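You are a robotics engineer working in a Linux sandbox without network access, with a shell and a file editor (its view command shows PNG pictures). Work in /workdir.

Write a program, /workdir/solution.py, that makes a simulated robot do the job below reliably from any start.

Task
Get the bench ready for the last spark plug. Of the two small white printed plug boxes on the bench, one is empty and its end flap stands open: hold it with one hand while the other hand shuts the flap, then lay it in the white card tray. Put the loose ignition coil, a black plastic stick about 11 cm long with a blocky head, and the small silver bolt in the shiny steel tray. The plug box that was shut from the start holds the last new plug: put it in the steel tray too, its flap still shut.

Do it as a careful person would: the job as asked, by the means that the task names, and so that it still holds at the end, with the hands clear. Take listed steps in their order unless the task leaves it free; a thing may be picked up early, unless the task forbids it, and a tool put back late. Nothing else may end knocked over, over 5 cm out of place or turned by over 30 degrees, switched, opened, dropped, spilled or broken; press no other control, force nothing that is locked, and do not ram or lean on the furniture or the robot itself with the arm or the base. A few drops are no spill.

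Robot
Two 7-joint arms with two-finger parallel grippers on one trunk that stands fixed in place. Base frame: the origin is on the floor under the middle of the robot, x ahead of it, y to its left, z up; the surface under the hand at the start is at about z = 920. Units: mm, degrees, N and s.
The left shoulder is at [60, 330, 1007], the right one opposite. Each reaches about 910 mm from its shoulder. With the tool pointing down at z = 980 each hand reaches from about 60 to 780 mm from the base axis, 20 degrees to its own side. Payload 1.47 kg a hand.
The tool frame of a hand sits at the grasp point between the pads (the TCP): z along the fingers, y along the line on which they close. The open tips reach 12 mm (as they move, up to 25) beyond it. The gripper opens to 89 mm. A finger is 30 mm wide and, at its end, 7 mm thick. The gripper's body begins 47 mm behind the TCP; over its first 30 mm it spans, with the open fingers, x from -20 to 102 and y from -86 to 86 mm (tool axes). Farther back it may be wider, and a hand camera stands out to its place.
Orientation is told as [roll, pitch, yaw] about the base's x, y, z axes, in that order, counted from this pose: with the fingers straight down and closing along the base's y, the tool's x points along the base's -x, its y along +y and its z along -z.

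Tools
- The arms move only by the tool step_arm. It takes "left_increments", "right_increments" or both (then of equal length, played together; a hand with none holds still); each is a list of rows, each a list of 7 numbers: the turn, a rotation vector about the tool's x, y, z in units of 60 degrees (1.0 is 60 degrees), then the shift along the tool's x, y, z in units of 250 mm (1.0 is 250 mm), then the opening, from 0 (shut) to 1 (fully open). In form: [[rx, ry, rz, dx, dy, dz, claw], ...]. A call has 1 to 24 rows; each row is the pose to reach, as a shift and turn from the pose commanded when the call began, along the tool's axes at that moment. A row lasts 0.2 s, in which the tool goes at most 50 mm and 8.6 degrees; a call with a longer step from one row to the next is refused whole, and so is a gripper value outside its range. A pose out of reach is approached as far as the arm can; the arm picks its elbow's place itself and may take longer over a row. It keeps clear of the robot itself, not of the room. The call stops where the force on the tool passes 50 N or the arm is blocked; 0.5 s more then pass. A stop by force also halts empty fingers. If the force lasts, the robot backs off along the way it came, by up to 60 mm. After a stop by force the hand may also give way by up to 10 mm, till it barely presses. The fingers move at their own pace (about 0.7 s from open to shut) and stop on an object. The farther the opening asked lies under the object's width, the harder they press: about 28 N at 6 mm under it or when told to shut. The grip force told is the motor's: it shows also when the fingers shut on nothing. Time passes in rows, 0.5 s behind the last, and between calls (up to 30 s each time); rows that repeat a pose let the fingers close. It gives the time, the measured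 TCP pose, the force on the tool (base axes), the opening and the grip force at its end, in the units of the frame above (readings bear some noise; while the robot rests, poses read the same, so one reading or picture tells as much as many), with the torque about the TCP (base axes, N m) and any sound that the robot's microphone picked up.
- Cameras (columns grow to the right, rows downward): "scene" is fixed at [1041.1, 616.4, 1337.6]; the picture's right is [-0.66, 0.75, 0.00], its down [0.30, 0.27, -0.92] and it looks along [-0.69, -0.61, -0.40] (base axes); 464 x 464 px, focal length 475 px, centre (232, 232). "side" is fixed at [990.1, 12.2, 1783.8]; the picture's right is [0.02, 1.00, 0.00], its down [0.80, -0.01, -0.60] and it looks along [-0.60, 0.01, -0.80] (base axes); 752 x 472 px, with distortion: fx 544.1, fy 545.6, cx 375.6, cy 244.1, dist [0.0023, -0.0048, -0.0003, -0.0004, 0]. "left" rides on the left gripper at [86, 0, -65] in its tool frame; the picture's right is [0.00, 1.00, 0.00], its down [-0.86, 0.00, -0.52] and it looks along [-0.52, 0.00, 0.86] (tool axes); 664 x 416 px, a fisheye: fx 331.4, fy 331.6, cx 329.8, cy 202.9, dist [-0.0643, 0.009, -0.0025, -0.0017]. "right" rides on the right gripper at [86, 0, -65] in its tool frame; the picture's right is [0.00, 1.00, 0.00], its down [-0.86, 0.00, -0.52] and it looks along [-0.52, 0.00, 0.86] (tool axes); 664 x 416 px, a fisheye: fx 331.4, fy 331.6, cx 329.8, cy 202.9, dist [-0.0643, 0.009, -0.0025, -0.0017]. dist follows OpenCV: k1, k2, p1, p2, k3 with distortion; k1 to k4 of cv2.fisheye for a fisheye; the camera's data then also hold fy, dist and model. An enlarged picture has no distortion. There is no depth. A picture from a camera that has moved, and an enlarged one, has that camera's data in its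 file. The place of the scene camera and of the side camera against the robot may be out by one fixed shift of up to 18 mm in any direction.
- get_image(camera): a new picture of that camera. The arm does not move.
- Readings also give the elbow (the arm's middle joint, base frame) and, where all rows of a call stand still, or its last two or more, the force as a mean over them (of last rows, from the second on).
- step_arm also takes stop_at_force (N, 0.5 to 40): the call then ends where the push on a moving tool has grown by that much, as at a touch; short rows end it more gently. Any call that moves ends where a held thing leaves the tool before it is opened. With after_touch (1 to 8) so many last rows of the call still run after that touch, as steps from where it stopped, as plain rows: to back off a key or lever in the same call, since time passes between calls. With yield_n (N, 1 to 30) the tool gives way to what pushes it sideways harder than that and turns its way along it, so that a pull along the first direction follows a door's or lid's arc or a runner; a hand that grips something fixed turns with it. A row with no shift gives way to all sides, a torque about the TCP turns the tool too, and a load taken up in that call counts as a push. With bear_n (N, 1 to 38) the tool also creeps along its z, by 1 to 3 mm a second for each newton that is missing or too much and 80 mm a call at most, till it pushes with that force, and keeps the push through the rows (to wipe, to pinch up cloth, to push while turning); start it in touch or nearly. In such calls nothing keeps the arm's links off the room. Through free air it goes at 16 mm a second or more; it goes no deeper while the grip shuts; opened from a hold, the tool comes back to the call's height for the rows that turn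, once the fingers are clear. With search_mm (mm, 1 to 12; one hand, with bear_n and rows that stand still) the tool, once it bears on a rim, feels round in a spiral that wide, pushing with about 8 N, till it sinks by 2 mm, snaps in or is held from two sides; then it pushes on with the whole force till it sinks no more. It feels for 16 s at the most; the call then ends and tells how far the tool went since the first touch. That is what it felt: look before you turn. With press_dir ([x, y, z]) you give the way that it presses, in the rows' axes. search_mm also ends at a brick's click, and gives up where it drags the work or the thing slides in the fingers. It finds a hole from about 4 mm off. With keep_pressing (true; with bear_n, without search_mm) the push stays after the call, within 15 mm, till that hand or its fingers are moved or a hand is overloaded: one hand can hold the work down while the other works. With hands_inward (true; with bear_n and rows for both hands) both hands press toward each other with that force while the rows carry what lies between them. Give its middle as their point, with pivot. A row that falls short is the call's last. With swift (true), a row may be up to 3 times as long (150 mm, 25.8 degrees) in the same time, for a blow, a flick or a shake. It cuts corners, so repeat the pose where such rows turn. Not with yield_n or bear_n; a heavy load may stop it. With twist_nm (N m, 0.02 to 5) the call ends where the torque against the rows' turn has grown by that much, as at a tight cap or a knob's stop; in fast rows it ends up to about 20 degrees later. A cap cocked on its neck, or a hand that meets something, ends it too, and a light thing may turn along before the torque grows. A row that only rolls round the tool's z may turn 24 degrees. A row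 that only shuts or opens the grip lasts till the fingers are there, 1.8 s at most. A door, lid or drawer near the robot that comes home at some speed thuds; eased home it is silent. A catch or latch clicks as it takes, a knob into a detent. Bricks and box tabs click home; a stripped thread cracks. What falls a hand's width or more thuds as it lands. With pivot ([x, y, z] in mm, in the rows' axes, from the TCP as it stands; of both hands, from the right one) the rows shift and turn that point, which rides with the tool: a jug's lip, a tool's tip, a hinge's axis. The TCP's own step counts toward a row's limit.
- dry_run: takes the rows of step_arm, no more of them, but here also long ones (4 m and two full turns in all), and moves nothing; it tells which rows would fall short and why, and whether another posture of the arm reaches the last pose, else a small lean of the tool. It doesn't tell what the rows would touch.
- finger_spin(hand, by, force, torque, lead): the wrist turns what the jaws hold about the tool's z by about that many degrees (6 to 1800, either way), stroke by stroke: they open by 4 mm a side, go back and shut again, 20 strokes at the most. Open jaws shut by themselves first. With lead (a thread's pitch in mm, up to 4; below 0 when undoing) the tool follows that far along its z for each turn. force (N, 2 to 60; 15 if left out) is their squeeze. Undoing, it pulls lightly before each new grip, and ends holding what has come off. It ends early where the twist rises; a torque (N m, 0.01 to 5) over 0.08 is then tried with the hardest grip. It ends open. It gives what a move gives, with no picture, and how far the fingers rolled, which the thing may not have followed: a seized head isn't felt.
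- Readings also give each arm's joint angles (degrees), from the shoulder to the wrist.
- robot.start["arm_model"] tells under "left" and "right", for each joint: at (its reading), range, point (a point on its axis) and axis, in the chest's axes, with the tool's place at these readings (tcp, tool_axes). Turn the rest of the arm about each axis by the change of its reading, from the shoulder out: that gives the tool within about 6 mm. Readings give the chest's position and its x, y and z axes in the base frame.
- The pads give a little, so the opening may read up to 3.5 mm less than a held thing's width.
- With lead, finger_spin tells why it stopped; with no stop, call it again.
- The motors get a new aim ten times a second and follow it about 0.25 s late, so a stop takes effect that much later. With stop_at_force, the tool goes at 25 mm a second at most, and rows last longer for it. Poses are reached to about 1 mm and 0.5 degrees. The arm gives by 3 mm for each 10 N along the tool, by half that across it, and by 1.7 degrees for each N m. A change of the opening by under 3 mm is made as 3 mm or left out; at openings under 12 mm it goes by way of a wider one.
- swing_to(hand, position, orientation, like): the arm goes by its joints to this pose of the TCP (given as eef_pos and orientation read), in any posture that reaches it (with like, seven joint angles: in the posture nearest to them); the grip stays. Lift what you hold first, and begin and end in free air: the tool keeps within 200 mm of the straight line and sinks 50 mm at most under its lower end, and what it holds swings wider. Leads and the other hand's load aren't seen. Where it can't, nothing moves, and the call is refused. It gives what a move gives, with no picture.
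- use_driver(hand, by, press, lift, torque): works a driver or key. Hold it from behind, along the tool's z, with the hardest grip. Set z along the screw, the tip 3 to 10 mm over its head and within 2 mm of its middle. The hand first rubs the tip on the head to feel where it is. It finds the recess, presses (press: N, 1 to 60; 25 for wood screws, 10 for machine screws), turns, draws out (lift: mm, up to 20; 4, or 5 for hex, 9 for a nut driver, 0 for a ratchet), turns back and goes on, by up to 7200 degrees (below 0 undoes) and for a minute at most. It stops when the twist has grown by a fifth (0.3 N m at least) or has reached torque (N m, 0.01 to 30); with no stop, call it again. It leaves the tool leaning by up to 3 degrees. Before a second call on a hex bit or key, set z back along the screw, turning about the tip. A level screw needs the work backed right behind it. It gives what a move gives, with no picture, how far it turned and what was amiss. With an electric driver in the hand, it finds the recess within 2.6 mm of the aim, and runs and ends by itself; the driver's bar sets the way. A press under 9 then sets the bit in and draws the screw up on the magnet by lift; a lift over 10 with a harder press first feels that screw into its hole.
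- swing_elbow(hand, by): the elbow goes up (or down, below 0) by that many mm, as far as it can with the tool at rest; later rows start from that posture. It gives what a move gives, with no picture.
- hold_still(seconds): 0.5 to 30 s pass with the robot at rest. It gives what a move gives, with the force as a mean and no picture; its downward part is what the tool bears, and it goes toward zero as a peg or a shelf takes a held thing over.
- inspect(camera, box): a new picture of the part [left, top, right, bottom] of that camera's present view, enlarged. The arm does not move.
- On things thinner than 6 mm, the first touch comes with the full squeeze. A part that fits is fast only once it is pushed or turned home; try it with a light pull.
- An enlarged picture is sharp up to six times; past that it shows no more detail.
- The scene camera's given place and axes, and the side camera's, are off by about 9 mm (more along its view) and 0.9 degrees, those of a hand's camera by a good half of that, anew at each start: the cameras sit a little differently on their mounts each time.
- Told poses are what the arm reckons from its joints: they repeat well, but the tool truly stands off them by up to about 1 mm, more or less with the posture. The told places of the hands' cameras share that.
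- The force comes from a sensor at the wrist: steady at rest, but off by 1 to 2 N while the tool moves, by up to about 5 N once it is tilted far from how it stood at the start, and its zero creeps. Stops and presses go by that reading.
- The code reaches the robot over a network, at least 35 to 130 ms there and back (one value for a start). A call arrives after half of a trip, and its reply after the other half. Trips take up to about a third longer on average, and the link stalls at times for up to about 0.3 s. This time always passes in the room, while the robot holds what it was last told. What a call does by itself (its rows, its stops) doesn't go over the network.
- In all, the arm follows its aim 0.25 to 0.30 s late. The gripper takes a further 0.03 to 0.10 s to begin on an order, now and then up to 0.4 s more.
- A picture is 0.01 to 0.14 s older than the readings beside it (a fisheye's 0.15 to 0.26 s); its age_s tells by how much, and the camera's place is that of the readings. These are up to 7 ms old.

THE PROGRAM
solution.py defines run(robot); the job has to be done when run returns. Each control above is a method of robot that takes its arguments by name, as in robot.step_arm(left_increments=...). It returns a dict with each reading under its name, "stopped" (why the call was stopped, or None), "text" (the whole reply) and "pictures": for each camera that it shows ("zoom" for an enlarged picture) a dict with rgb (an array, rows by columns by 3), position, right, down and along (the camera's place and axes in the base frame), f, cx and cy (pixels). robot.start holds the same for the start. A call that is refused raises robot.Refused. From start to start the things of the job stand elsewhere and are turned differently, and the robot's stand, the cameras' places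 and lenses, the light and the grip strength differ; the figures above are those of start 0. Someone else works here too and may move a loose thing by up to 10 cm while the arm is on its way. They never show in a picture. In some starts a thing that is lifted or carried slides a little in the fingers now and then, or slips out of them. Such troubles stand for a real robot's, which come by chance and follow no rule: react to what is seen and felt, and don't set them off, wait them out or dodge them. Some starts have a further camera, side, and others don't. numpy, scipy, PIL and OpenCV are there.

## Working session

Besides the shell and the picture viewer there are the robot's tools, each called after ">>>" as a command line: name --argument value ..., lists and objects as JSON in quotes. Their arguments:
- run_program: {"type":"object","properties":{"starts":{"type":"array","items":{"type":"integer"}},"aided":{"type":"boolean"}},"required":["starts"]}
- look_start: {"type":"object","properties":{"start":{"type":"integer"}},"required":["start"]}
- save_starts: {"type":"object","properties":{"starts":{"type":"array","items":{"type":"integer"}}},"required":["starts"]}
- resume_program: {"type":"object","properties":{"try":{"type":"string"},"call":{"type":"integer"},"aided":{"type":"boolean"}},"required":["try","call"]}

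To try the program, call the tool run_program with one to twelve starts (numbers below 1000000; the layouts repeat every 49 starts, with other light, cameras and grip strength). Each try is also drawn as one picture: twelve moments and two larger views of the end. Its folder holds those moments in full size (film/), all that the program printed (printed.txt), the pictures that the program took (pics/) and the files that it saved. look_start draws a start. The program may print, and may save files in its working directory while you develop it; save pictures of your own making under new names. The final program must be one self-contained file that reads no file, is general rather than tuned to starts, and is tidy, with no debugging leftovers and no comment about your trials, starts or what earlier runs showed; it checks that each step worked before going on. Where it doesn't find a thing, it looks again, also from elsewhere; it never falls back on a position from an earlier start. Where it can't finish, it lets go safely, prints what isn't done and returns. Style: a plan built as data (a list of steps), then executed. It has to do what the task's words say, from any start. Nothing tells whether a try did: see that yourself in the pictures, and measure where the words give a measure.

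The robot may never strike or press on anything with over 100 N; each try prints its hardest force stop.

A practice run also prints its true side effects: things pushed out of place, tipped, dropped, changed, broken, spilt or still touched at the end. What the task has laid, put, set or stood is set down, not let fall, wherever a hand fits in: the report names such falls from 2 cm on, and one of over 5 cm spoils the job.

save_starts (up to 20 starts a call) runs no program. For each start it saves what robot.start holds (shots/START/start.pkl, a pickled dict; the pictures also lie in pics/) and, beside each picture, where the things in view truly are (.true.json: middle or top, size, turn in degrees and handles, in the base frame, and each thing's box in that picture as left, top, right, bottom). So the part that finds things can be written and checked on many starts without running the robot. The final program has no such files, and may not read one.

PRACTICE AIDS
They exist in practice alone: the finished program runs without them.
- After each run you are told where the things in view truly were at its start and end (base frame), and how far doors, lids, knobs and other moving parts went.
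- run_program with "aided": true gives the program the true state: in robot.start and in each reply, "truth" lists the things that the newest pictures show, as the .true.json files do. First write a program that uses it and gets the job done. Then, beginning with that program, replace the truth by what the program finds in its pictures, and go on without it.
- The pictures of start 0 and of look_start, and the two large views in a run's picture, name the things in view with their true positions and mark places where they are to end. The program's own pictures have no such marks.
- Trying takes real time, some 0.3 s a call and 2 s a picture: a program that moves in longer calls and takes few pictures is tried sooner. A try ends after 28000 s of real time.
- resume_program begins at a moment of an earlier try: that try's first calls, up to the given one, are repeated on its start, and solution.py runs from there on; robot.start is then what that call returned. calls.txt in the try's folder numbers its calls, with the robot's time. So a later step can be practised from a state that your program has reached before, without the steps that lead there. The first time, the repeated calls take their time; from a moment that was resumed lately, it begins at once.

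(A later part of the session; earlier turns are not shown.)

```bash
cd /workdir; sed -n 1,420p solution.py
```

```text
"""Get the bench ready for the last spark plug.

Lengths are in mm, angles in degrees, poses are 4 x 4 matrices in the base frame.
The frame of a thing has x along its length and z up, and lies on its long axis.
"""
from collections import Counter
from copy import copy
from dataclasses import dataclass, field
from functools import lru_cache
from itertools import combinations, product

import cv2
import numpy as np
from scipy.optimize import least_squares
from scipy.spatial.transform import Rotation

BENCH = 920.0
X, Y, Z = np.eye(3)
HANDS = ("right", "left")


class Trouble(Exception):
    """A step did not work out; the message says what was seen or felt."""


# ---------------------------------------------------------------- geometry

def turn(axis, degrees):
    """The rotation matrix about a unit axis."""
    angle = np.radians(degrees)
    skew = np.array([[0, -axis[2], axis[1]], [axis[2], 0, -axis[0]], [-axis[1], axis[0], 0]])
    return np.eye(3) + np.sin(angle) * skew + (1 - np.cos(angle)) * skew @ skew


def frame(position=(0, 0, 0), axes=np.eye(3)):
    pose = np.eye(4)
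    pose[:3, :3], pose[:3, 3] = axes, position
    return pose


def lying(x, y, z, yaw):
    return frame((x, y, z), turn(Z, yaw))


def levelled(pose, z):
    return lying(*pose[:2, 3], z, heading(pose[:3, 0]))


def shifted(pose, offset):
    return frame(offset) @ pose


def rolled(pose, roll):
    return pose @ frame(axes=turn(X, roll))


def inverse(pose):
    return frame(-pose[:3, :3].T @ pose[:3, 3], pose[:3, :3].T)


def placed(pose, points):
    return np.asarray(points, float) @ pose[:3, :3].T + pose[:3, 3]


def unit(vector):
    return vector / np.linalg.norm(vector, axis=-1, keepdims=True)


def heading(vector):
    return np.degrees(np.arctan2(vector[1], vector[0]))


def apart(a, b):
    """The distance between two poses, seen from above."""
    return np.linalg.norm(a[:2, 3] - b[:2, 3])


def rotvec(axes):
    return Rotation.from_matrix(axes).as_rotvec(degrees=True)


def angle_between(a, b):
    return np.linalg.norm(rotvec(a[:3, :3].T @ b[:3, :3]))


def difference(a, b):
    """How far two poses differ, with a degree counted as a millimetre."""
    return np.linalg.norm(a[:3, 3] - b[:3, 3]) + angle_between(a, b)


def between(a, b, share):
    spin = Rotation.from_rotvec(share * rotvec(a[:3, :3].T @ b[:3, :3]), degrees=True).as_matrix()
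    return frame(a[:3, 3] + share * (b[:3, 3] - a[:3, 3]), a[:3, :3] @ spin)


def line(a, b, stride=40.0):
    """The poses of a straight way, one for each row of a move."""
    count = int(max(np.linalg.norm(b[:3, 3] - a[:3, 3]) / stride, angle_between(a, b) / 7.5)) + 1
    return [between(a, b, (k + 1) / count) for k in range(count)]


def facing(yaw, lean=0.0):
    """Tool axes with the fingers down and the camera towards yaw, then leant so that the camera rises."""
    return turn(Z, yaw) @ np.diag([1.0, -1.0, -1.0]) @ turn(Y, lean)


def nudge(values):
    """The pose of a shift and a rotation vector."""
    return frame(values[:3], Rotation.from_rotvec(values[3:], degrees=True).as_matrix())


def block(xs, ys, zs, spacing=5.0):
    """Points that fill a block."""
    ticks = [np.linspace(a, b, int(np.ceil(abs(b - a) / spacing)) + 1) for a, b in (xs, ys, zs)]
    return np.stack(np.meshgrid(*ticks), -1).reshape(-1, 3)


def tip_reach(gap):
    """How far the finger tips stand beyond the TCP at an opening."""
    return np.sqrt(55.0 ** 2 - ((gap - 18.0) / 2) ** 2) - 30.0


def jaw_blocks(gap):
    """The fingers, their linkage and the front of the gripper's body, in the tool frame."""
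    tip, inner = tip_reach(gap), gap / 2
    finger = [((-15, 15), (inner, inner + 7), (tip - 8, tip)),
              ((-15, 15), (inner, inner + 14), (tip - 38, tip - 8)),
              ((-17, 17), (inner, inner + 30), (tip - 56, tip - 38)),
              ((-19, 19), (inner, max(inner + 42, 62)), (tip - 80, tip - 56))]
    mirrored = [(xs, (-ys[1], -ys[0]), zs) for xs, ys, zs in finger]
    return finger + mirrored + [((-26, 26), (-52, 52), (-80, -47))]


@lru_cache(maxsize=None)
def hand_points(gap):
    """Points that stand for the whole hand with its camera, in the tool frame."""
    blocks = jaw_blocks(gap) + [((66, 104), (-18, 18), (-90, -47)), ((-56, -26), (-25, 25), (-130, -90))]
    return np.concatenate([block(*spans, 7.5 if spans[2][1] > 0 else 15) for spans in blocks])


# ---------------------------------------------------------------- pictures

@dataclass
class Sheet:
    """A level grid of cells: rows run along y, columns along x."""
    x: float
    y: float
    columns: int
    rows: int
    cell: float

    @classmethod
    def around(cls, point, reach, cell):
        count = 2 * int(reach / cell) + 1
        return cls(point[0] - count // 2 * cell, point[1] - count // 2 * cell, count, count, cell)

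    def points(self, z):
        columns, rows = np.meshgrid(np.arange(self.columns), np.arange(self.rows))
        return self.point(columns, rows, z)

    def point(self, column, row, z):
        x, y = self.x + column * self.cell, self.y + row * self.cell
        return np.stack([x, y, np.full_like(x, z, dtype=float)], -1)

    def cells(self, points):
        return (np.asarray(points)[..., :2] - (self.x, self.y)) / self.cell


def sample(image, pixels, outside=0.0):
    """The image's values at pixels that lie between its grid points."""
    spots = np.asarray(pixels, np.float32).reshape(-1, 2)
    count = len(spots)
    grid = np.resize(spots, (count // 1024 + 1, np.clip(count, 1, 1024), 2))
    values = cv2.remap(image, grid, None, cv2.INTER_LINEAR, borderValue=(outside,) * 4)
    return values.reshape(-1, *image.shape[2:])[:count].reshape(*np.shape(pixels)[:-1], *image.shape[2:])


def blurred(image, sigma):
    return cv2.GaussianBlur(image, (0, 0), sigma)


class View:
    """One picture of a hand's fisheye camera, with the geometry that it was taken with."""

    def __init__(self, picture, tool, gap, mount_error):
        self.rgb = np.asarray(picture["rgb"], np.float32)
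        self.told = frame(picture["position"], np.c_[picture["right"], picture["down"], picture["along"]])
        self.focal = np.array([picture["f"], picture.get("fy", picture["f"])])
        self.centre = np.array([picture["cx"], picture["cy"]])
        self.bend = picture["dist"]
        self.tool, self.gap = tool, gap
        self.correct(mount_error)
        self.tone = self.tones()

    def correct(self, mount_error):
        """Takes the camera's true place on its mount into account."""
        self.pose = self.told @ mount_error
        self.eye = self.pose[:3, 3]
        self.clear = self.unhidden()

    def pixels(self, points):
        local = (np.asarray(points, float) - self.eye) @ self.pose[:3, :3]
        off = np.maximum(np.linalg.norm(local[..., :2], axis=-1, keepdims=True), 1e-9)
        return self.centre + self.focal * local[..., :2] / off * self.bent(np.arctan2(off, local[..., 2:]))

    def bent(self, angle):
        square = np.minimum(angle, 1.3) ** 2
        k1, k2, k3, k4 = self.bend
        return angle * (1 + square * (k1 + square * (k2 + square * (k3 + square * k4))))

    def unhidden(self):
        """1 where the picture shows the room rather than the hand or the lens's rim."""
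        rows, columns = np.indices(self.rgb.shape[:2])
        mask = (np.hypot(columns - self.centre[0], rows - self.centre[1]) < 0.475 * rows.shape[1]).astype(np.uint8)
        for spans in jaw_blocks(self.gap):
            cv2.fillConvexPoly(mask, self.silhouette(placed(self.tool, block(*spans, 15))), 0)
        return cv2.erode(mask, np.ones((7, 7), np.uint8), borderValue=0).astype(np.float32)

    def silhouette(self, points):
        return cv2.convexHull(np.clip(self.pixels(points), -9999, 9999).round().astype(np.int32))

    def without(self, points, margin=3.0):
        """This view, leaving out what a convex body and a margin around it cover."""
        view, outline = copy(self), self.silhouette(points)
        width = 2 * margin * self.focal[0] / np.linalg.norm(points.mean(0) - self.eye)
        view.clear = cv2.polylines(cv2.fillConvexPoly(self.clear.copy(), outline, 0), [outline], True, 0,
                                   int(width) + 1)
        return view

    def over_bench(self, image):
        """An image's values all over the bench, each weighted by how well this view shows its place."""
        spots = block((250, 850), (-600, 600), (BENCH, BENCH), 8)
        return sample(image, self.pixels(spots)), self.shows(spots) * self.detail(spots)

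    def is_dazzled(self):
        """Whether much of the bench is burnt out to white."""
        darkest, weights = self.over_bench(self.rgb.min(-1))
        return weights @ (darkest > 245) > 0.3 * weights.sum()

    def tones(self):
        """How much cooler (bluer) and how much lighter than the bench's wood each pixel is."""
        logs = np.log(blurred(self.rgb, 0.7) + 10)
        tone = np.dstack([logs[..., 2] - logs[..., 0], logs.mean(-1)])
        values, weights = self.over_bench(tone)
        order = np.argsort(values[:, 0])
        share = np.cumsum(weights[order]) / max(weights.sum(), 1e-9)
        wood = order[(share > 0.1) & (share < 0.7) & (weights[order] > 0)]
        return tone - (np.average(values[wood], 0, weights[wood]) if len(wood) else tone.mean((0, 1))).astype("f4")

    def detail(self, points):
        """Pixels to the square mm of a level surface at these points."""
        rays = self.eye - points
        return self.focal[0] ** 2 * np.maximum(rays[..., 2], 1.0) / np.linalg.norm(rays, axis=-1) ** 3

    def shows(self, points):
        return sample(self.clear, self.pixels(points)) > 0.99

    def flat(self, sheet, z, image):
        """The picture laid out on a level plane, and where that is valid."""
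        pixels = self.pixels(sheet.points(z))
        return sample(image, pixels), sample(self.clear, pixels) > 0.99


WORK_AREA = Sheet(150.0, -660.0, 440, 661, 2.0)


def grain_matches(views):
    """Pairs of bench points at which two views show the same patch of wood grain."""
    half, search = 16, 11
    grains = []
    for view in views:
        light, valid = view.flat(WORK_AREA, BENCH, view.tone[..., 1].copy())
        steep = np.linalg.norm(WORK_AREA.points(BENCH) - view.eye, axis=-1) < 1.7 * (view.eye[2] - BENCH)
        grains.append((np.tanh((blurred(light, 0.8) - blurred(light, 5.0)) / 0.06), valid & steep))
    matches = []
    for a, b in combinations(range(len(views)), 2):
        reach = half + search
        shared = cv2.erode((grains[a][1] & grains[b][1]).astype(np.uint8), np.ones((2 * reach + 1,) * 2, np.uint8),
                           borderValue=0)
        for row, column in 12 * np.argwhere(shared[::12, ::12]):
            patch = grains[a][0][row - half:row + half + 1, column - half:column + half + 1]
            field = grains[b][0][row - reach:row + reach + 1, column - reach:column + reach + 1]
            score = cv2.matchTemplate(field, patch, cv2.TM_CCOEFF_NORMED)
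            _, best, _, (u, v) = cv2.minMaxLoc(score)
            if best < 0.6 or not (0 < u < 2 * search and 0 < v < 2 * search):
                continue
            dv, du = np.gradient(score[v - 1:v + 2, u - 1:u + 2])
            mixed = (du[2, 1] - du[0, 1]) / 2
            curve = -np.array([[2 * (du[1, 2] - du[1, 1]), mixed], [mixed, 2 * (dv[2, 1] - dv[1, 1])]])
            if np.linalg.eigvalsh(curve)[0] < 0.004:
                continue
            slide = np.linalg.solve(curve, [du[1, 1], dv[1, 1]]) + (u - search, v - search)
            here = WORK_AREA.point(column, row, BENCH)
            there = WORK_AREA.point(column + slide[0], row + slide[1], BENCH)
            matches.append((a, b, placed(inverse(views[a].pose), here), placed(inverse(views[b].pose), there),
                            np.linalg.cholesky(curve / (1.05 - best)).T))
    return matches


def calibrate(views, mount_error):
    """The error of the camera's mount that makes all views of the bench's grain agree."""
    for _ in range(2):
        matches = grain_matches(views)
        if len(matches) < 20:
            break
        first, second, rays_first, rays_second, weights = map(np.array, zip(*matches))
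        told = np.array([view.told for view in views])

        def misfit(values):
            poses = told @ nudge(values)
            spots = []
            for index, rays in ((first, rays_first), (second, rays_second)):
                eyes, rays = poses[index, :3, 3], np.einsum("nij,nj->ni", poses[index, :3, :3], rays)
                spots.append((eyes + rays * (BENCH - eyes[:, 2:]) / rays[:, 2:])[:, :2])
            return np.r_[np.einsum("nij,nj->ni", weights, spots[0] - spots[1]).ravel(), values / (8, 8, 8, 1, 1, 1)]

        values = np.zeros(6)
        for loss, scale in (("soft_l1", 1.0), ("cauchy", 0.5)):
            values = least_squares(misfit, values, loss=loss, f_scale=scale).x
        mount_error = nudge(values)
        for view in views:
            view.correct(mount_error)
    return mount_error


# ---------------------------------------------------------------- what the things look like

EDGE_TONE = np.float32([0.15, 0.3])


def ramp(values, start, end):
    return np.clip((values - start) / (end - start), 0, 1)


def plain(tone):
    """White, grey or black, as opposed to wood and to strong colours."""
    return ramp(tone[..., 0], 0.07, 0.2) * ramp(tone[..., 0], 1.2, 0.9)


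def paper(tone):
    return ramp(tone[..., 0], 0.07, 0.2) * ramp(tone[..., 1], -0.35, 0.15)


def black(tone):
    return plain(tone + np.float32([0.07, 0])) * ramp(tone[..., 1], -0.1, -0.5)


def clutter(tone, sheen=0.0):
    """Anything but bare wood, which in the shade turns warmer, or cooler by its sheen."""
    cool, light = tone[..., 0], tone[..., 1]
    return np.maximum.reduce([ramp(cool - sheen * ramp(light, 0.2, -0.1), 0.13, 0.27),
                              ramp(cool - 0.3 * light, -0.15, -0.27),
                              ramp(light, -0.9, -1.3) * ramp(cool, -0.15, 0.05)])


def edge(start, end, faces, radius=0.0, spacing=4.0):
    """Samples of an edge: place, direction, the normals of its two faces, and a radius if it is round."""
    start, end = np.array(start, float), np.array(end, float)
    count = max(int(np.linalg.norm(end - start) / spacing), 1)
    return [np.r_[start + (end - start) * (k + 0.5) / count, unit(end - start), *faces, radius] for k in range(count)]


def cuboid_edges(xs, ys, zs, spacing=4.0):
    spans, samples = (xs, ys, zs), []
    for along, first, second in product(range(3), (0, 1), (0, 1)):
        a, b = (along + 1) % 3, (along + 2) % 3
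        ends = np.zeros((2, 3))
        ends[:, along], ends[:, a], ends[:, b] = spans[along], spans[a][first], spans[b][second]
        samples += edge(*ends, (np.eye(3)[a] * (2 * first - 1), np.eye(3)[b] * (2 * second - 1)), 0, spacing)
    return samples


def rod_edges(start, end, radius, spacing=4.0):
    return [sample for side in (Y, -Y) for sample in edge(start * X, end * X, (side, 0 * side), radius, spacing)]


def rim_edges(outline, z):
    samples = []
    for start, end in zip(outline, np.roll(outline, -1, 0)):
        along = np.r_[end - start, 0]
        samples += edge(np.r_[start, z], np.r_[end, z], (Z, unit(np.cross(along, Z))), spacing=6.0)
    return samples


def rounded(half_length, half_width, radius):
    """The outline of a rectangle with round corners, anticlockwise."""
    angles = np.radians([quarter + step for quarter in range(0, 360, 90) for step in (0.1, 30, 60, 89.9)])
    ways = np.c_[np.cos(angles), np.sin(angles)]
    return np.sign(ways) * (half_length - radius, half_width - radius) + radius * ways


def mirrored_outline(upper):
    """The outline of a thing that is alike on both sides, from the points of one side, tip first."""
    upper = np.array(upper, float)
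    return np.r_[upper, upper[::-1] * (1, -1)]


@dataclass(eq=False)
class Shape:
    """What a thing looks like as it lies.

    Its frame is `rest` above what it lies on and `top` under its highest part; the outline shows best at `level`.
    `marks` are pairs of points of which the first is bluer. A sighting counts from the merit `least` on, and
    `wary` weighs the signs that the outline is only part of something larger. An open box has its flap at the
    angle `flap`, and is turned about its length by `roll` from having the hinge on top.
    """
    rest: float
    top: float
    level: float
    outline: np.ndarray
    colour: callable
    edges: list
    least: float
    wary: float
    marks: tuple = ()
    two_ended: bool = True
    flap: float = 0.0
    roll: float = 0.0

    def __post_init__(self):
```

>>> run_program --starts '[201,202,203,204,205,206,207,208,209,210,211,212]'

```text
start 201: the program ran to its end; ended at 310 s after 163 calls; force stops 0; side effects: none; picture: runs/034_start201/film.png
truly, at the start (base frame, mm): number 1 plug box middle [469.0, -271.0, 932.0], turned -111.0 degrees; end flap middle [448.0, -328.0, 953.0], turned to 130.0 degrees (shut 0.0, open 170.0); white card tray middle [384.0, 23.0, 935.0], turned -95.0 degrees; coil bolt middle [355.0, 203.0, 925.0], turned -90.0 degrees; steel parts tray middle [401.0, 422.0, 932.0], turned 119.0 degrees; ignition coil middle [757.0, 389.0, 932.0], turned -82.0 degrees; number 3 plug box middle [700.0, -100.0, 932.0], turned -90.0 degrees; cardboard plug sleeve middle [523.0, -30.0, 927.0], turned -80.0 degrees; cardboard plug sleeve middle [564.0, -104.0, 927.0], turned -150.0 degrees; old number 2 spark plug middle [710.0, 161.0, 927.0], turned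 96.0 degrees; old number 1 spark plug middle [696.0, 216.0, 927.0], turned 113.0 degrees
truly, at the end (base frame, mm): number 1 plug box middle [384.0, 19.0, 936.0], turned -95.0 degrees; end flap middle [380.0, -31.0, 936.0], turned to 0.0 degrees (shut 0.0, open 170.0); white card tray middle [384.0, 23.0, 935.0], turned -95.0 degrees; coil bolt middle [398.0, 366.0, 929.0], turned 86.0 degrees; steel parts tray middle [401.0, 422.0, 932.0], turned 119.0 degrees; ignition coil middle [429.0, 418.0, 947.0], turned 29.0 degrees; number 3 plug box middle [375.0, 424.0, 936.0], turned -61.0 degrees; end flap middle [400.0, 380.0, 936.0], turned to 0.0 degrees (shut 0.0, open 170.0); blue rag middle [594.0, -485.0, 926.0], its own corners [[523.0, -627.0, 923.0], [528.0, -626.0, 929.0], [530.0, -345.0, 929.0], [526.0, -346.0, 923.0]], 53% lying open; red screwdriver middle [635.0, 615.0, 933.0], turned -31.0 degrees
truly, parts that move: end flap turns from 0 (shut) to 170 (open) degrees: 130 at the start, 0 to 130 on the way, 0 at the end; blue ratchet square drive turns from 0 (shut) to 360 (open) degrees: 0 at the start, 0 to 0 on the way, 0 at the end; blue ratchet reverse lever turns from -25 (shut) to 25 (open) degrees: 25 at the start, 25 to 25 on the way, 25 at the end; end flap turns from 0 (shut) to 170 (open) degrees: 130 at the start, 130 to 130 on the way, 130 at the end; end flap turns from 0 (shut) to 170 (open) degrees: 0 at the start, 0 to 0 on the way, 0 at the end; end flap turns from 0 (shut) to 170 (open) degrees: 130 at the start, 130 to 130 on the way, 130 at the end; end flap turns from 0 (shut) to 170 (open) degrees: 130 at the start, 130 to 130 on the way, 130 at the end; end flap turns from 0 (shut) to 170 (open) degrees: 130 at the start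, 14.5 to 130 on the way, 14.5 at the end
Trying to put the coil in the steel tray: the coil is no longer where it was.
Trying to put the coil in the steel tray: the coil is not between the fingers.
The bench is ready.

start 202: the program ran to its end; ended at 261 s after 140 calls; force stops 0; side effects: none; picture: runs/034_start202/film.png
truly, at the start (base frame, mm): number 1 plug box middle [655.0, -240.0, 932.0], turned 120.0 degrees; end flap middle [625.0, -188.0, 953.0], turned to 130.0 degrees (shut 0.0, open 170.0); white card tray middle [309.0, -218.0, 935.0], turned 43.0 degrees; coil bolt middle [305.0, 203.0, 925.0], turned -90.0 degrees; steel parts tray middle [483.0, 297.0, 932.0], turned -176.0 degrees; ignition coil middle [707.0, 389.0, 932.0], turned -82.0 degrees; number 3 plug box middle [650.0, -100.0, 932.0], turned -90.0 degrees; cardboard plug sleeve middle [473.0, -30.0, 927.0], turned -80.0 degrees; cardboard plug sleeve middle [514.0, -104.0, 927.0], turned -150.0 degrees; old number 2 spark plug middle [660.0, 161.0, 927.0], turned 96.0 degrees; old number 1 spark plug middle [646.0, 216.0, 927.0], turned 113.0 degrees; end flap middle [650.0, -150.0, 932.0], turned to 0.0 degrees (shut 0.0, open 170.0)
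truly, at the end (base frame, mm): number 1 plug box middle [308.0, -220.0, 936.0], turned -137.0 degrees; end flap middle [271.0, -254.0, 936.0], turned to 0.0 degrees (shut 0.0, open 170.0); white card tray middle [309.0, -218.0, 935.0], turned 43.0 degrees; coil bolt middle [438.0, 261.0, 929.0], turned 152.0 degrees; steel parts tray middle [483.0, 297.0, 932.0], turned -176.0 degrees; ignition coil middle [468.0, 308.0, 936.0], turned -176.0 degrees; number 3 plug box middle [494.0, 276.0, 936.0], turned 5.0 degrees; blue rag middle [544.0, -485.0, 926.0], its own corners [[473.0, -627.0, 923.0], [478.0, -626.0, 929.0], [480.0, -345.0, 929.0], [476.0, -346.0, 923.0]], 53% lying open; red screwdriver middle [585.0, 615.0, 933.0], turned -31.0 degrees; end flap middle [544.0, 280.0, 936.0], turned to 0.0 degrees (shut 0.0, open 170.0)
truly, parts that move: end flap turns from 0 (shut) to 170 (open) degrees: 130 at the start, 130 to 130 on the way, 130 at the end; end flap turns from 0 (shut) to 170 (open) degrees: 0 at the start, 0 to 0 on the way, 0 at the end; end flap turns from 0 (shut) to 170 (open) degrees: 130 at the start, 0 to 130 on the way, 0 at the end; blue ratchet square drive turns from 0 (shut) to 360 (open) degrees: 0 at the start, 0 to 0 on the way, 0 at the end; blue ratchet reverse lever turns from -25 (shut) to 25 (open) degrees: 25 at the start, 25 to 25 on the way, 25 at the end; end flap turns from 0 (shut) to 170 (open) degrees: 130 at the start, 130 to 130 on the way, 130 at the end; end flap turns from 0 (shut) to 170 (open) degrees: 130 at the start, 130 to 130 on the way, 130 at the end; end flap turns from 0 (shut) to 170 (open) degrees: 130 at the start, 12.2 to 130 on the way, 12.2 at the end
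The bench is ready.

start 203: the program ran to its end; ended at 260 s after 137 calls; force stops 0; side effects: none; picture: runs/034_start203/film.png
truly, at the start (base frame, mm): number 1 plug box middle [393.0, -237.0, 932.0], turned 164.0 degrees; end flap middle [335.0, -220.0, 953.0], turned to 130.0 degrees (shut 0.0, open 170.0); white card tray middle [319.0, -73.0, 935.0], turned 6.0 degrees; coil bolt middle [305.0, 203.0, 925.0], turned -90.0 degrees; steel parts tray middle [428.0, 350.0, 932.0], turned 98.0 degrees; ignition coil middle [707.0, 389.0, 932.0], turned -82.0 degrees; number 3 plug box middle [650.0, -100.0, 932.0], turned -90.0 degrees; cardboard plug sleeve middle [473.0, -30.0, 927.0], turned -80.0 degrees; cardboard plug sleeve middle [514.0, -104.0, 927.0], turned -150.0 degrees; old number 1 spark plug middle [646.0, 216.0, 927.0], turned 113.0 degrees; old number 2 spark plug middle [660.0, 161.0, 927.0], turned 96.0 degrees
truly, at the end (base frame, mm): number 1 plug box middle [316.0, -74.0, 936.0], turned -174.0 degrees; end flap middle [266.0, -79.0, 936.0], turned to 0.0 degrees (shut 0.0, open 170.0); white card tray middle [319.0, -73.0, 935.0], turned 6.0 degrees; coil bolt middle [467.0, 308.0, 929.0], turned -114.0 degrees; steel parts tray middle [428.0, 350.0, 932.0], turned 98.0 degrees; ignition coil middle [417.0, 337.0, 936.0], turned -82.0 degrees; number 3 plug box middle [446.0, 368.0, 936.0], turned -82.0 degrees; end flap middle [453.0, 318.0, 936.0], turned to 0.0 degrees (shut 0.0, open 170.0); blue rag middle [544.0, -485.0, 926.0], its own corners [[473.0, -627.0, 923.0], [478.0, -626.0, 929.0], [480.0, -345.0, 929.0], [476.0, -346.0, 923.0]], 53% lying open; red screwdriver middle [585.0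, 615.0, 933.0], turned -31.0 degrees
truly, parts that move: end flap turns from 0 (shut) to 170 (open) degrees: 130 at the start, 0 to 130 on the way, 0 at the end; blue ratchet square drive turns from 0 (shut) to 360 (open) degrees: 0 at the start, 0 to 0 on the way, 0 at the end; blue ratchet reverse lever turns from -25 (shut) to 25 (open) degrees: 25 at the start, 25 to 25 on the way, 25 at the end; end flap turns from 0 (shut) to 170 (open) degrees: 130 at the start, 130 to 130 on the way, 130 at the end; end flap turns from 0 (shut) to 170 (open) degrees: 0 at the start, 0 to 0 on the way, 0 at the end; end flap turns from 0 (shut) to 170 (open) degrees: 130 at the start, 130 to 130 on the way, 130 at the end; end flap turns from 0 (shut) to 170 (open) degrees: 130 at the start, 130 to 130 on the way, 130 at the end; end flap turns from 0 (shut) to 170 (open) degrees: 130 at the start, 0.1 to 130 on the way, 0.1 at the end
The bench is ready.

start 204: the program ran to its end; ended at 285 s after 148 calls; force stops 0; side effects: none; picture: runs/034_start204/film.png
truly, at the start (base frame, mm): number 1 plug box middle [485.0, -338.0, 932.0], turned -1.0 degrees; end flap middle [545.0, -339.0, 953.0], turned to 130.0 degrees (shut 0.0, open 170.0); white card tray middle [410.0, -28.0, 935.0], turned 26.0 degrees; coil bolt middle [355.0, 154.0, 925.0], turned -90.0 degrees; steel parts tray middle [383.0, 278.0, 932.0], turned -100.0 degrees; ignition coil middle [757.0, 339.0, 932.0], turned -82.0 degrees; number 3 plug box middle [700.0, -150.0, 932.0], turned -90.0 degrees; cardboard plug sleeve middle [523.0, -80.0, 927.0], turned -80.0 degrees; cardboard plug sleeve middle [564.0, -154.0, 927.0], turned -150.0 degrees; old number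 1 spark plug middle [696.0, 166.0, 927.0], turned 113.0 degrees; old number 2 spark plug middle [710.0, 111.0, 927.0], turned 96.0 degrees; blue rag middle [595.0, -535.0, 926.0], its own corners [[523.0, -677.0, 923.0], [528.0, -676.0, 929.0], [530.0, -395.0, 929.0], [526.0, -396.0, 923.0]], 53% lying open
truly, at the end (base frame, mm): number 1 plug box middle [409.0, -29.0, 936.0], turned -154.0 degrees; end flap middle [364.0, -51.0, 936.0], turned to 0.0 degrees (shut 0.0, open 170.0); white card tray middle [410.0, -28.0, 935.0], turned 26.0 degrees; coil bolt middle [408.0, 226.0, 929.0], turned -134.0 degrees; steel parts tray middle [384.0, 278.0, 932.0], turned -101.0 degrees; ignition coil middle [371.0, 267.0, 936.0], turned -100.0 degrees; number 3 plug box middle [409.0, 287.0, 936.0], turned -100.0 degrees; end flap middle [401.0, 237.0, 936.0], turned to 0.0 degrees (shut 0.0, open 170.0); blue rag middle [595.0, -535.0, 926.0], its own corners [[523.0, -677.0, 923.0], [528.0, -676.0, 929.0], [530.0, -395.0, 929.0], [526.0, -396.0, 923.0]], 53% lying open; red screwdriver middle [635.0, 565.0, 933.0], turned -31.0 degrees
truly, parts that move: end flap turns from 0 (shut) to 170 (open) degrees: 130 at the start, 0 to 130 on the way, 0 at the end; blue ratchet square drive turns from 0 (shut) to 360 (open) degrees: 0 at the start, 0 to 0 on the way, 0 at the end; end flap turns from 0 (shut) to 170 (open) degrees: 130 at the start, 130 to 130 on the way, 130 at the end; end flap turns from 0 (shut) to 170 (open) degrees: 0 at the start, 0 to 0 on the way, 0 at the end; blue ratchet reverse lever turns from -25 (shut) to 25 (open) degrees: 25 at the start, 25 to 25 on the way, 25 at the end; end flap turns from 0 (shut) to 170 (open) degrees: 130 at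 the start, 130 to 130 on the way, 130 at the end; end flap turns from 0 (shut) to 170 (open) degrees: 130 at the start, 130 to 130 on the way, 130 at the end; end flap turns from 0 (shut) to 170 (open) degrees: 130 at the start, 130 to 130 on the way, 130 at the end
Trying to shut the flap of the empty box: the empty box is no longer where it was.
The bench is ready.

start 205: the program ran to its end; ended at 307 s after 166 calls; force stops 0; side effects: none; picture: runs/034_start205/film.png
truly, at the start (base frame, mm): number 1 plug box middle [627.0, -284.0, 932.0], turned -48.0 degrees; end flap middle [667.0, -329.0, 953.0], turned to 130.0 degrees (shut 0.0, open 170.0); white card tray middle [458.0, -303.0, 935.0], turned -168.0 degrees; coil bolt middle [355.0, 103.0, 925.0], turned -90.0 degrees; steel parts tray middle [485.0, 58.0, 932.0], turned 168.0 degrees; ignition coil middle [757.0, 289.0, 932.0], turned -82.0 degrees; number 3 plug box middle [700.0, -200.0, 932.0], turned -90.0 degrees; cardboard plug sleeve middle [523.0, -130.0, 927.0], turned -80.0 degrees; vice jaw middle [242.0, -1000.0, 990.0], slid to 0.0 (shut 0.0, open 80.0); cardboard plug sleeve middle [564.0, -204.0, 927.0], turned -150.0 degrees; vice screw bar middle [168.0, -1000.0, 966.0], turned to 0.0 degrees (shut 0.0, open 200.0); blue rag middle [594.0, -585.0, 926.0], its own corners [[523.0, -727.0, 923.0], [528.0, -726.0, 929.0], [529.0, -445.0, 929.0], [525.0, -446.0, 923.0]], 53% lying open; old number 1 spark plug middle [696.0, 116.0, 927.0], turned 113.0 degrees
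truly, at the end (base frame, mm): number 1 plug box middle [457.0, -305.0, 936.0], turned -168.0 degrees; end flap middle [408.0, -315.0, 936.0], turned to 0.0 degrees (shut 0.0, open 170.0); white card tray middle [458.0, -303.0, 935.0], turned -168.0 degrees; coil bolt middle [432.0, 35.0, 929.0], turned 135.0 degrees; steel parts tray middle [485.0, 58.0, 932.0], turned 168.0 degrees; ignition coil middle [477.0, 69.0, 936.0], turned 166.0 degrees; number 3 plug box middle [496.0, 33.0, 936.0], turned -12.0 degrees; blue rag middle [594.0, -585.0, 926.0], its own corners [[523.0, -727.0, 923.0], [528.0, -726.0, 929.0], [529.0, -445.0, 929.0], [525.0, -446.0, 923.0]], 53% lying open; red screwdriver middle [635.0, 515.0, 933.0], turned -31.0 degrees
truly, parts that move: end flap turns from 0 (shut) to 170 (open) degrees: 130 at the start, 0 to 130 on the way, 0 at the end; vice jaw slides from 0 (shut) to 80 (open) mm: 0 at the start, 0 to 0 on the way, 0 at the end; vice screw bar turns from 0 (shut) to 200 (open) degrees: 0 at the start, 0 to 0 on the way, 0 at the end; end flap turns from 0 (shut) to 170 (open) degrees: 130 at the start, 130 to 130 on the way, 130 at the end; end flap turns from 0 (shut) to 170 (open) degrees: 0 at the start, 0 to 0 on the way, 0 at the end; blue ratchet reverse lever turns from -25 (shut) to 25 (open) degrees: 25 at the start, 25 to 25 on the way, 25 at the end; blue ratchet square drive turns from 0 (shut) to 360 (open) degrees: 0 at the start, 0 to 0 on the way, 0 at the end; end flap turns from 0 (shut) to 170 (open) degrees: 130 at the start, 130 to 130 on the way, 130 at the end
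Trying to shut the flap of the empty box: the empty box is no longer where it was.
Trying to lay the empty box in the card tray: the empty box is not between the fingers.
The bench is ready.

start 206: the program ran to its end; ended at 304 s after 159 calls; force stops 0; side effects: none; picture: runs/034_start206/film.png
truly, at the start (base frame, mm): number 1 plug box middle [486.0, -284.0, 932.0], turned 15.0 degrees; end flap middle [545.0, -269.0, 953.0], turned to 130.0 degrees (shut 0.0, open 170.0); white card tray middle [408.0, 94.0, 935.0], turned -150.0 degrees; coil bolt middle [355.0, 204.0, 925.0], turned -90.0 degrees; steel parts tray middle [586.0, 332.0, 932.0], turned 165.0 degrees; ignition coil middle [757.0, 389.0, 932.0], turned -82.0 degrees; number 3 plug box middle [700.0, -100.0, 932.0], turned -90.0 degrees; cardboard plug sleeve middle [523.0, -30.0, 927.0], turned -80.0 degrees; cardboard plug sleeve middle [564.0, -104.0, 927.0], turned -150.0 degrees; old number 1 spark plug middle [696.0, 216.0, 927.0], turned 113.0 degrees; old number 2 spark plug middle [710.0, 161.0, 927.0], turned 96.0 degrees
truly, at the end (base frame, mm): number 1 plug box middle [405.0, 92.0, 936.0], turned -150.0 degrees; end flap middle [362.0, 67.0, 936.0], turned to 0.0 degrees (shut 0.0, open 170.0); white card tray middle [408.0, 94.0, 935.0], turned -150.0 degrees; coil bolt middle [639.0, 350.0, 929.0], turned -48.0 degrees; steel parts tray middle [586.0, 332.0, 932.0], turned 165.0 degrees; ignition coil middle [595.0, 316.0, 936.0], turned -12.0 degrees; number 3 plug box middle [577.0, 355.0, 936.0], turned -15.0 degrees; blue rag middle [595.0, -485.0, 926.0], its own corners [[523.0, -627.0, 923.0], [528.0, -626.0, 929.0], [530.0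, -345.0, 929.0], [526.0, -346.0, 923.0]], 53% lying open; red screwdriver middle [635.0, 615.0, 933.0], turned -31.0 degrees; end flap middle [625.0, 342.0, 936.0], turned to 0.0 degrees (shut 0.0, open 170.0)
truly, parts that move: end flap turns from 0 (shut) to 170 (open) degrees: 130 at the start, 0 to 130 on the way, 0 at the end; blue ratchet square drive turns from 0 (shut) to 360 (open) degrees: 0 at the start, 0 to 0 on the way, 0 at the end; blue ratchet reverse lever turns from -25 (shut) to 25 (open) degrees: 25 at the start, 25 to 25 on the way, 25 at the end; end flap turns from 0 (shut) to 170 (open) degrees: 130 at the start, 130 to 130 on the way, 130 at the end; end flap turns from 0 (shut) to 170 (open) degrees: 0 at the start, 0 to 0 on the way, 0 at the end; end flap turns from 0 (shut) to 170 (open) degrees: 130 at the start, 130 to 130 on the way, 130 at the end; end flap turns from 0 (shut) to 170 (open) degrees: 130 at the start, 130 to 130 on the way, 130 at the end; end flap turns from 0 (shut) to 170 (open) degrees: 130 at the start, 130 to 130 on the way, 130 at the end
Trying to put the coil in the steel tray: the coil is no longer where it was.
Trying to put the coil in the steel tray: the coil had first to be drawn clear of what lies by it.
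The bench is ready.

start 207: the program ran to its end; ended at 260 s after 139 calls; force stops 0; side effects: none; picture: runs/034_start207/film.png
truly, at the start (base frame, mm): number 1 plug box middle [545.0, -244.0, 932.0], turned 15.0 degrees; end flap middle [603.0, -228.0, 953.0], turned to 130.0 degrees (shut 0.0, open 170.0); white card tray middle [366.0, -67.0, 935.0], turned -30.0 degrees; coil bolt middle [405.0, 153.0, 925.0], turned -90.0 degrees; steel parts tray middle [611.0, 228.0, 932.0], turned -73.0 degrees; ignition coil middle [807.0, 339.0, 932.0], turned -82.0 degrees; number 3 plug box middle [750.0, -150.0, 932.0], turned -90.0 degrees; cardboard plug sleeve middle [573.0, -80.0, 927.0], turned -80.0 degrees; cardboard plug sleeve middle [614.0, -154.0, 927.0], turned -150.0 degrees
truly, at the end (base frame, mm): number 1 plug box middle [363.0, -66.0, 936.0], turned 150.0 degrees; end flap middle [320.0, -41.0, 936.0], turned to 0.0 degrees (shut 0.0, open 170.0); white card tray middle [366.0, -67.0, 935.0], turned -30.0 degrees; coil bolt middle [656.0, 192.0, 929.0], turned -106.0 degrees; steel parts tray middle [611.0, 228.0, 932.0], turned -73.0 degrees; ignition coil middle [602.0, 212.0, 936.0], turned -70.0 degrees; number 3 plug box middle [626.0, 247.0, 936.0], turned -73.0 degrees; blue rag middle [644.0, -535.0, 926.0], its own corners [[573.0, -677.0, 923.0], [578.0, -676.0, 929.0], [580.0, -395.0, 929.0], [575.0, -396.0, 923.0]], 53% lying open
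truly, parts that move: end flap turns from 0 (shut) to 170 (open) degrees: 130 at the start, 0 to 130 on the way, 0 at the end; end flap turns from 0 (shut) to 170 (open) degrees: 130 at the start, 130 to 130 on the way, 130 at the end; end flap turns from 0 (shut) to 170 (open) degrees: 0 at the start, 0 to 0 on the way, 0 at the end; blue ratchet reverse lever turns from -25 (shut) to 25 (open) degrees: 25 at the start, 25 to 25 on the way, 25 at the end; blue ratchet square drive turns from 0 (shut) to 360 (open) degrees: 0 at the start, 0 to 0 on the way, 0 at the end; end flap turns from 0 (shut) to 170 (open) degrees: 130 at the start, 130 to 130 on the way, 130 at the end; end flap turns from 0 (shut) to 170 (open) degrees: 130 at the start, 130 to 130 on the way, 130 at the end; end flap turns from 0 (shut) to 170 (open) degrees: 130 at the start, 130 to 130 on the way, 130 at the end
The bench is ready.

start 208: the program ran to its end; ended at 290 s after 154 calls; force stops 0; side effects: none; picture: runs/034_start208/film.png
truly, at the start (base frame, mm): number 1 plug box middle [681.0, -348.0, 932.0], turned -24.0 degrees; end flap middle [736.0, -373.0, 953.0], turned to 130.0 degrees (shut 0.0, open 170.0); white card tray middle [383.0, -167.0, 935.0], turned 22.0 degrees; coil bolt middle [355.0, 153.0, 925.0], turned -90.0 degrees; steel parts tray middle [359.0, -1.0, 932.0], turned 88.0 degrees; ignition coil middle [757.0, 339.0, 932.0], turned -82.0 degrees; number 3 plug box middle [700.0, -150.0, 932.0], turned -90.0 degrees; vice jaw middle [242.0, -950.0, 990.0], slid to 0.0 (shut 0.0, open 80.0); vice screw bar middle [168.0, -950.0, 966.0], turned to 0.0 degrees (shut 0.0, open 200.0); cardboard plug sleeve middle [523.0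, -80.0, 927.0], turned -80.0 degrees; blue rag middle [594.0, -535.0, 926.0], its own corners [[523.0, -677.0, 923.0], [528.0, -676.0, 929.0], [530.0, -395.0, 929.0], [525.0, -396.0, 923.0]], 53% lying open
truly, at the end (base frame, mm): number 1 plug box middle [381.0, -169.0, 936.0], turned -159.0 degrees; end flap middle [334.0, -187.0, 936.0], turned to 0.0 degrees (shut 0.0, open 170.0); white card tray middle [383.0, -167.0, 935.0], turned 22.0 degrees; coil bolt middle [390.0, -49.0, 929.0], turned -124.0 degrees; steel parts tray middle [359.0, -1.0, 932.0], turned 88.0 degrees; ignition coil middle [346.0, -15.0, 936.0], turned -93.0 degrees; number 3 plug box middle [381.0, 13.0, 936.0], turned 88.0 degrees; blue rag middle [594.0, -535.0, 926.0], its own corners [[523.0, -677.0, 923.0], [528.0, -676.0, 929.0], [530.0, -395.0, 929.0], [525.0, -396.0, 923.0]], 53% lying open; red screwdriver middle [635.0, 565.0, 933.0], turned -31.0 degrees
truly, parts that move: end flap turns from 0 (shut) to 170 (open) degrees: 130 at the start, 0 to 130 on the way, 0 at the end; vice jaw slides from 0 (shut) to 80 (open) mm: 0 at the start, 0 to 0 on the way, 0 at the end; vice screw bar turns from 0 (shut) to 200 (open) degrees: 0 at the start, 0 to 0 on the way, 0 at the end; blue ratchet square drive turns from 0 (shut) to 360 (open) degrees: 0 at the start, 0 to 0 on the way, 0 at the end; end flap turns from 0 (shut) to 170 (open) degrees: 130 at the start, 130 to 130 on the way, 130 at the end; end flap turns from 0 (shut) to 170 (open) degrees: 0 at the start, 0 to 0 on the way, 0 at the end; blue ratchet reverse lever turns from -25 (shut) to 25 (open) degrees: 25 at the start, 25 to 25 on the way, 25 at the end; end flap turns from 0 (shut) to 170 (open) degrees: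 130 at the start, 130 to 130 on the way, 130 at the end
Trying to put the coil in the steel tray: the coil is not between the fingers.
The bench is ready.

start 209: the program ran to its end; ended at 265 s after 140 calls; force stops 0; side effects: none; picture: runs/034_start209/film.png
truly, at the start (base frame, mm): number 1 plug box middle [403.0, -326.0, 932.0], turned 142.0 degrees; end flap middle [355.0, -289.0, 953.0], turned to 130.0 degrees (shut 0.0, open 170.0); white card tray middle [305.0, -175.0, 935.0], turned 176.0 degrees; coil bolt middle [305.0, 103.0, 925.0], turned -90.0 degrees; steel parts tray middle [490.0, 261.0, 932.0], turned -89.0 degrees; ignition coil middle [707.0, 289.0, 932.0], turned -82.0 degrees; number 3 plug box middle [650.0, -200.0, 932.0], turned -90.0 degrees; cardboard plug sleeve middle [473.0, -130.0, 927.0], turned -80.0 degrees; cardboard plug sleeve middle [514.0, -204.0, 927.0], turned -150.0 degrees
truly, at the end (base frame, mm): number 1 plug box middle [302.0, -174.0, 936.0], turned 176.0 degrees; end flap middle [251.0, -170.0, 936.0], turned to 0.0 degrees (shut 0.0, open 170.0); white card tray middle [305.0, -175.0, 935.0], turned 176.0 degrees; coil bolt middle [523.0, 215.0, 929.0], turned -123.0 degrees; steel parts tray middle [490.0, 261.0, 932.0], turned -89.0 degrees; ignition coil middle [477.0, 246.0, 936.0], turned -90.0 degrees; number 3 plug box middle [510.0, 277.0, 936.0], turned -89.0 degrees; blue rag middle [544.0, -585.0, 926.0], its own corners [[473.0, -727.0, 923.0], [478.0, -726.0, 929.0], [479.0, -445.0, 929.0], [475.0, -446.0, 923.0]], 53% lying open; red screwdriver middle [585.0, 515.0, 933.0], turned -31.0 degrees; end flap middle [511.0, 227.0, 936.0], turned to 0.0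 degrees (shut 0.0, open 170.0); short extension bar middle [615.0, 679.0, 928.0], turned -90.0 degrees
truly, parts that move: end flap turns from 0 (shut) to 170 (open) degrees: 130 at the start, 0 to 130 on the way, 0 at the end; end flap turns from 0 (shut) to 170 (open) degrees: 130 at the start, 130 to 130 on the way, 130 at the end; end flap turns from 0 (shut) to 170 (open) degrees: 0 at the start, 0 to 0 on the way, 0 at the end; blue ratchet reverse lever turns from -25 (shut) to 25 (open) degrees: 25 at the start, 25 to 25 on the way, 25 at the end; blue ratchet square drive turns from 0 (shut) to 360 (open) degrees: 0 at the start, 0 to 0 on the way, 0 at the end; end flap turns from 0 (shut) to 170 (open) degrees: 130 at the start, 130 to 130 on the way, 130 at the end; end flap turns from 0 (shut) to 170 (open) degrees: 130 at the start, 130 to 130 on the way, 130 at the end; end flap turns from 0 (shut) to 170 (open) degrees: 0.1 at the start, 0.1 to 0.1 on the way, 0.1 at the end
The bench is ready.

start 210: the program ran to its end; ended at 285 s after 149 calls; force stops 0; side effects: none; picture: runs/034_start210/film.png
truly, at the start (base frame, mm): number 1 plug box middle [526.0, -287.0, 932.0], turned -91.0 degrees; end flap middle [524.0, -348.0, 953.0], turned to 130.0 degrees (shut 0.0, open 170.0); white card tray middle [334.0, -132.0, 935.0], turned 40.0 degrees; coil bolt middle [355.0, 153.0, 925.0], turned -90.0 degrees; steel parts tray middle [489.0, 279.0, 932.0], turned 67.0 degrees; ignition coil middle [757.0, 339.0, 932.0], turned -82.0 degrees; number 3 plug box middle [700.0, -150.0, 932.0], turned -90.0 degrees; cardboard plug sleeve middle [523.0, -80.0, 927.0], turned -80.0 degrees; cardboard plug sleeve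 middle [564.0, -154.0, 927.0], turned -150.0 degrees; end flap middle [700.0, -201.0, 932.0], turned to 0.0 degrees (shut 0.0, open 170.0)
truly, at the end (base frame, mm): number 1 plug box middle [334.0, -134.0, 936.0], turned -140.0 degrees; end flap middle [295.0, -166.0, 936.0], turned to 0.0 degrees (shut 0.0, open 170.0); white card tray middle [334.0, -132.0, 935.0], turned 40.0 degrees; coil bolt middle [501.0, 223.0, 929.0], turned -146.0 degrees; steel parts tray middle [489.0, 279.0, 932.0], turned 67.0 degrees; ignition coil middle [477.0, 273.0, 936.0], turned -114.0 degrees; number 3 plug box middle [515.0, 285.0, 936.0], turned -112.0 degrees; blue rag middle [594.0, -535.0, 926.0], its own corners [[523.0, -677.0, 923.0], [528.0, -676.0, 929.0], [530.0, -395.0, 929.0], [525.0, -396.0, 923.0]], 53% lying open; end flap middle [497.0, 238.0, 936.0], turned to 0.0 degrees (shut 0.0, open 170.0); red screwdriver middle [635.0, 565.0, 933.0], turned -31.0 degrees
truly, parts that move: end flap turns from 0 (shut) to 170 (open) degrees: 130 at the start, 130 to 130 on the way, 130 at the end; end flap turns from 0 (shut) to 170 (open) degrees: 0 at the start, 0 to 0 on the way, 0 at the end; end flap turns from 0 (shut) to 170 (open) degrees: 130 at the start, 0 to 130 on the way, 0 at the end; blue ratchet square drive turns from 0 (shut) to 360 (open) degrees: 0 at the start, 0 to 0 on the way, 0 at the end; blue ratchet reverse lever turns from -25 (shut) to 25 (open) degrees: 25 at the start, 25 to 25 on the way, 25 at the end; end flap turns from 0 (shut) to 170 (open) degrees: 130 at the start, 130 to 130 on the way, 130 at the end; end flap turns from 0 (shut) to 170 (open) degrees: 130 at the start, 130 to 130 on the way, 130 at the end; end flap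 turns from 0 (shut) to 170 (open) degrees: 130 at the start, 130 to 130 on the way, 130 at the end
Trying to shut the flap of the empty box: the empty box is no longer where it was.
The bench is ready.

start 211: the program ran to its end; ended at 332 s after 178 calls; force stops 0; side effects: none; picture: runs/034_start211/film.png
truly, at the start (base frame, mm): number 1 plug box middle [422.0, -446.0, 932.0], turned -120.0 degrees; end flap middle [391.0, -498.0, 953.0], turned to 130.0 degrees (shut 0.0, open 170.0); white card tray middle [417.0, -234.0, 935.0], turned -155.0 degrees; coil bolt middle [355.0, 103.0, 925.0], turned -90.0 degrees; steel parts tray middle [485.0, 123.0, 932.0], turned 69.0 degrees; ignition coil middle [757.0, 289.0, 932.0], turned -82.0 degrees; number 3 plug box middle [700.0, -200.0, 932.0], turned -90.0 degrees; cardboard plug sleeve middle [523.0, -130.0, 927.0], turned -80.0 degrees; cardboard plug sleeve middle [564.0, -204.0, 927.0], turned -150.0 degrees; old number 2 spark plug middle [710.0, 61.0, 927.0], turned 96.0 degrees; old number 1 spark plug middle [696.0, 116.0, 927.0], turned 113.0 degrees; end flap middle [700.0, -251.0, 932.0], turned to 0.0 degrees (shut 0.0, open 170.0)
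truly, at the end (base frame, mm): number 1 plug box middle [418.0, -235.0, 936.0], turned -155.0 degrees; end flap middle [373.0, -257.0, 936.0], turned to 0.0 degrees (shut 0.0, open 170.0); white card tray middle [417.0, -234.0, 935.0], turned -155.0 degrees; coil bolt middle [496.0, 69.0, 929.0], turned -145.0 degrees; steel parts tray middle [485.0, 123.0, 932.0], turned 69.0 degrees; ignition coil middle [467.0, 116.0, 936.0], turned -111.0 degrees; number 3 plug box middle [510.0, 130.0, 936.0], turned 69.0 degrees; blue rag middle [594.0, -585.0, 926.0], its own corners [[523.0, -727.0, 923.0], [528.0, -726.0, 929.0], [529.0, -445.0, 929.0], [525.0, -446.0, 923.0]], 53% lying open; red screwdriver middle [635.0, 515.0, 933.0], turned -31.0 degrees
truly, parts that move: end flap turns from 0 (shut) to 170 (open) degrees: 130 at the start, 130 to 130 on the way, 130 at the end; end flap turns from 0 (shut) to 170 (open) degrees: 0 at the start, 0 to 0 on the way, 0 at the end; end flap turns from 0 (shut) to 170 (open) degrees: 130 at the start, 0 to 130 on the way, 0 at the end; blue ratchet reverse lever turns from -25 (shut) to 25 (open) degrees: 25 at the start, 25 to 25 on the way, 25 at the end; blue ratchet square drive turns from 0 (shut) to 360 (open) degrees: 0 at the start, 0 to 0 on the way, 0 at the end; end flap turns from 0 (shut) to 170 (open) degrees: 130 at the start, 130 to 130 on the way, 130 at the end; end flap turns from 0 (shut) to 170 (open) degrees: 130 at the start, 130 to 130 on the way, 130 at the end; end flap turns from 0 (shut) to 170 (open) degrees: 130 at the start, 130 to 130 on the way, 130 at the end
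Trying to shut the flap of the empty box: the empty box had first to be drawn clear of what lies by it.
Trying to shut the flap of the empty box: the empty box is not between the fingers.
The bench is ready.

start 212: the program ran to its end; ended at 264 s after 137 calls; force stops 0; side effects: none; picture: runs/034_start212/film.png
truly, at the start (base frame, mm): number 1 plug box middle [447.0, -288.0, 932.0], turned -22.0 degrees; end flap middle [503.0, -311.0, 953.0], turned to 130.0 degrees (shut 0.0, open 170.0); white card tray middle [475.0, 142.0, 935.0], turned 95.0 degrees; coil bolt middle [355.0, 204.0, 925.0], turned -90.0 degrees; steel parts tray middle [592.0, 343.0, 932.0], turned 109.0 degrees; ignition coil middle [757.0, 389.0, 932.0], turned -82.0 degrees; number 3 plug box middle [700.0, -100.0, 932.0], turned -90.0 degrees; cardboard plug sleeve middle [523.0, -30.0, 927.0], turned -80.0 degrees; cardboard plug sleeve middle [564.0, -104.0, 927.0], turned -150.0 degrees
truly, at the end (base frame, mm): number 1 plug box middle [476.0, 141.0, 936.0], turned -85.0 degrees; end flap middle [481.0, 91.0, 936.0], turned to 0.0 degrees (shut 0.0, open 170.0); white card tray middle [475.0, 142.0, 935.0], turned 95.0 degrees; coil bolt middle [639.0, 310.0, 929.0], turned -103.0 degrees; steel parts tray middle [592.0, 343.0, 932.0], turned 109.0 degrees; ignition coil middle [585.0, 329.0, 936.0], turned -71.0 degrees; number 3 plug box middle [606.0, 364.0, 936.0], turned -71.0 degrees; blue rag middle [595.0, -485.0, 926.0], its own corners [[523.0, -627.0, 923.0], [528.0, -626.0, 929.0], [530.0, -345.0, 929.0], [526.0, -346.0, 923.0]], 53% lying open; red screwdriver middle [635.0, 615.0, 933.0], turned -31.0 degrees; end flap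 middle [623.0, 316.0, 936.0], turned to 0.0 degrees (shut 0.0, open 170.0)
truly, parts that move: end flap turns from 0 (shut) to 170 (open) degrees: 130 at the start, 0 to 130 on the way, 0 at the end; blue ratchet square drive turns from 0 (shut) to 360 (open) degrees: 0 at the start, 0 to 0 on the way, 0 at the end; blue ratchet reverse lever turns from -25 (shut) to 25 (open) degrees: 25 at the start, 25 to 25 on the way, 25 at the end; end flap turns from 0 (shut) to 170 (open) degrees: 130 at the start, 130 to 130 on the way, 130 at the end; end flap turns from 0 (shut) to 170 (open) degrees: 0 at the start, 0 to 0 on the way, 0 at the end; end flap turns from 0 (shut) to 170 (open) degrees: 130 at the start, 130 to 130 on the way, 130 at the end; end flap turns from 0 (shut) to 170 (open) degrees: 130 at the start, 130 to 130 on the way, 130 at the end; end flap turns from 0 (shut) to 170 (open) degrees: 130 at the start, 130 to 130 on the way, 130 at the end
The bench is ready.
```

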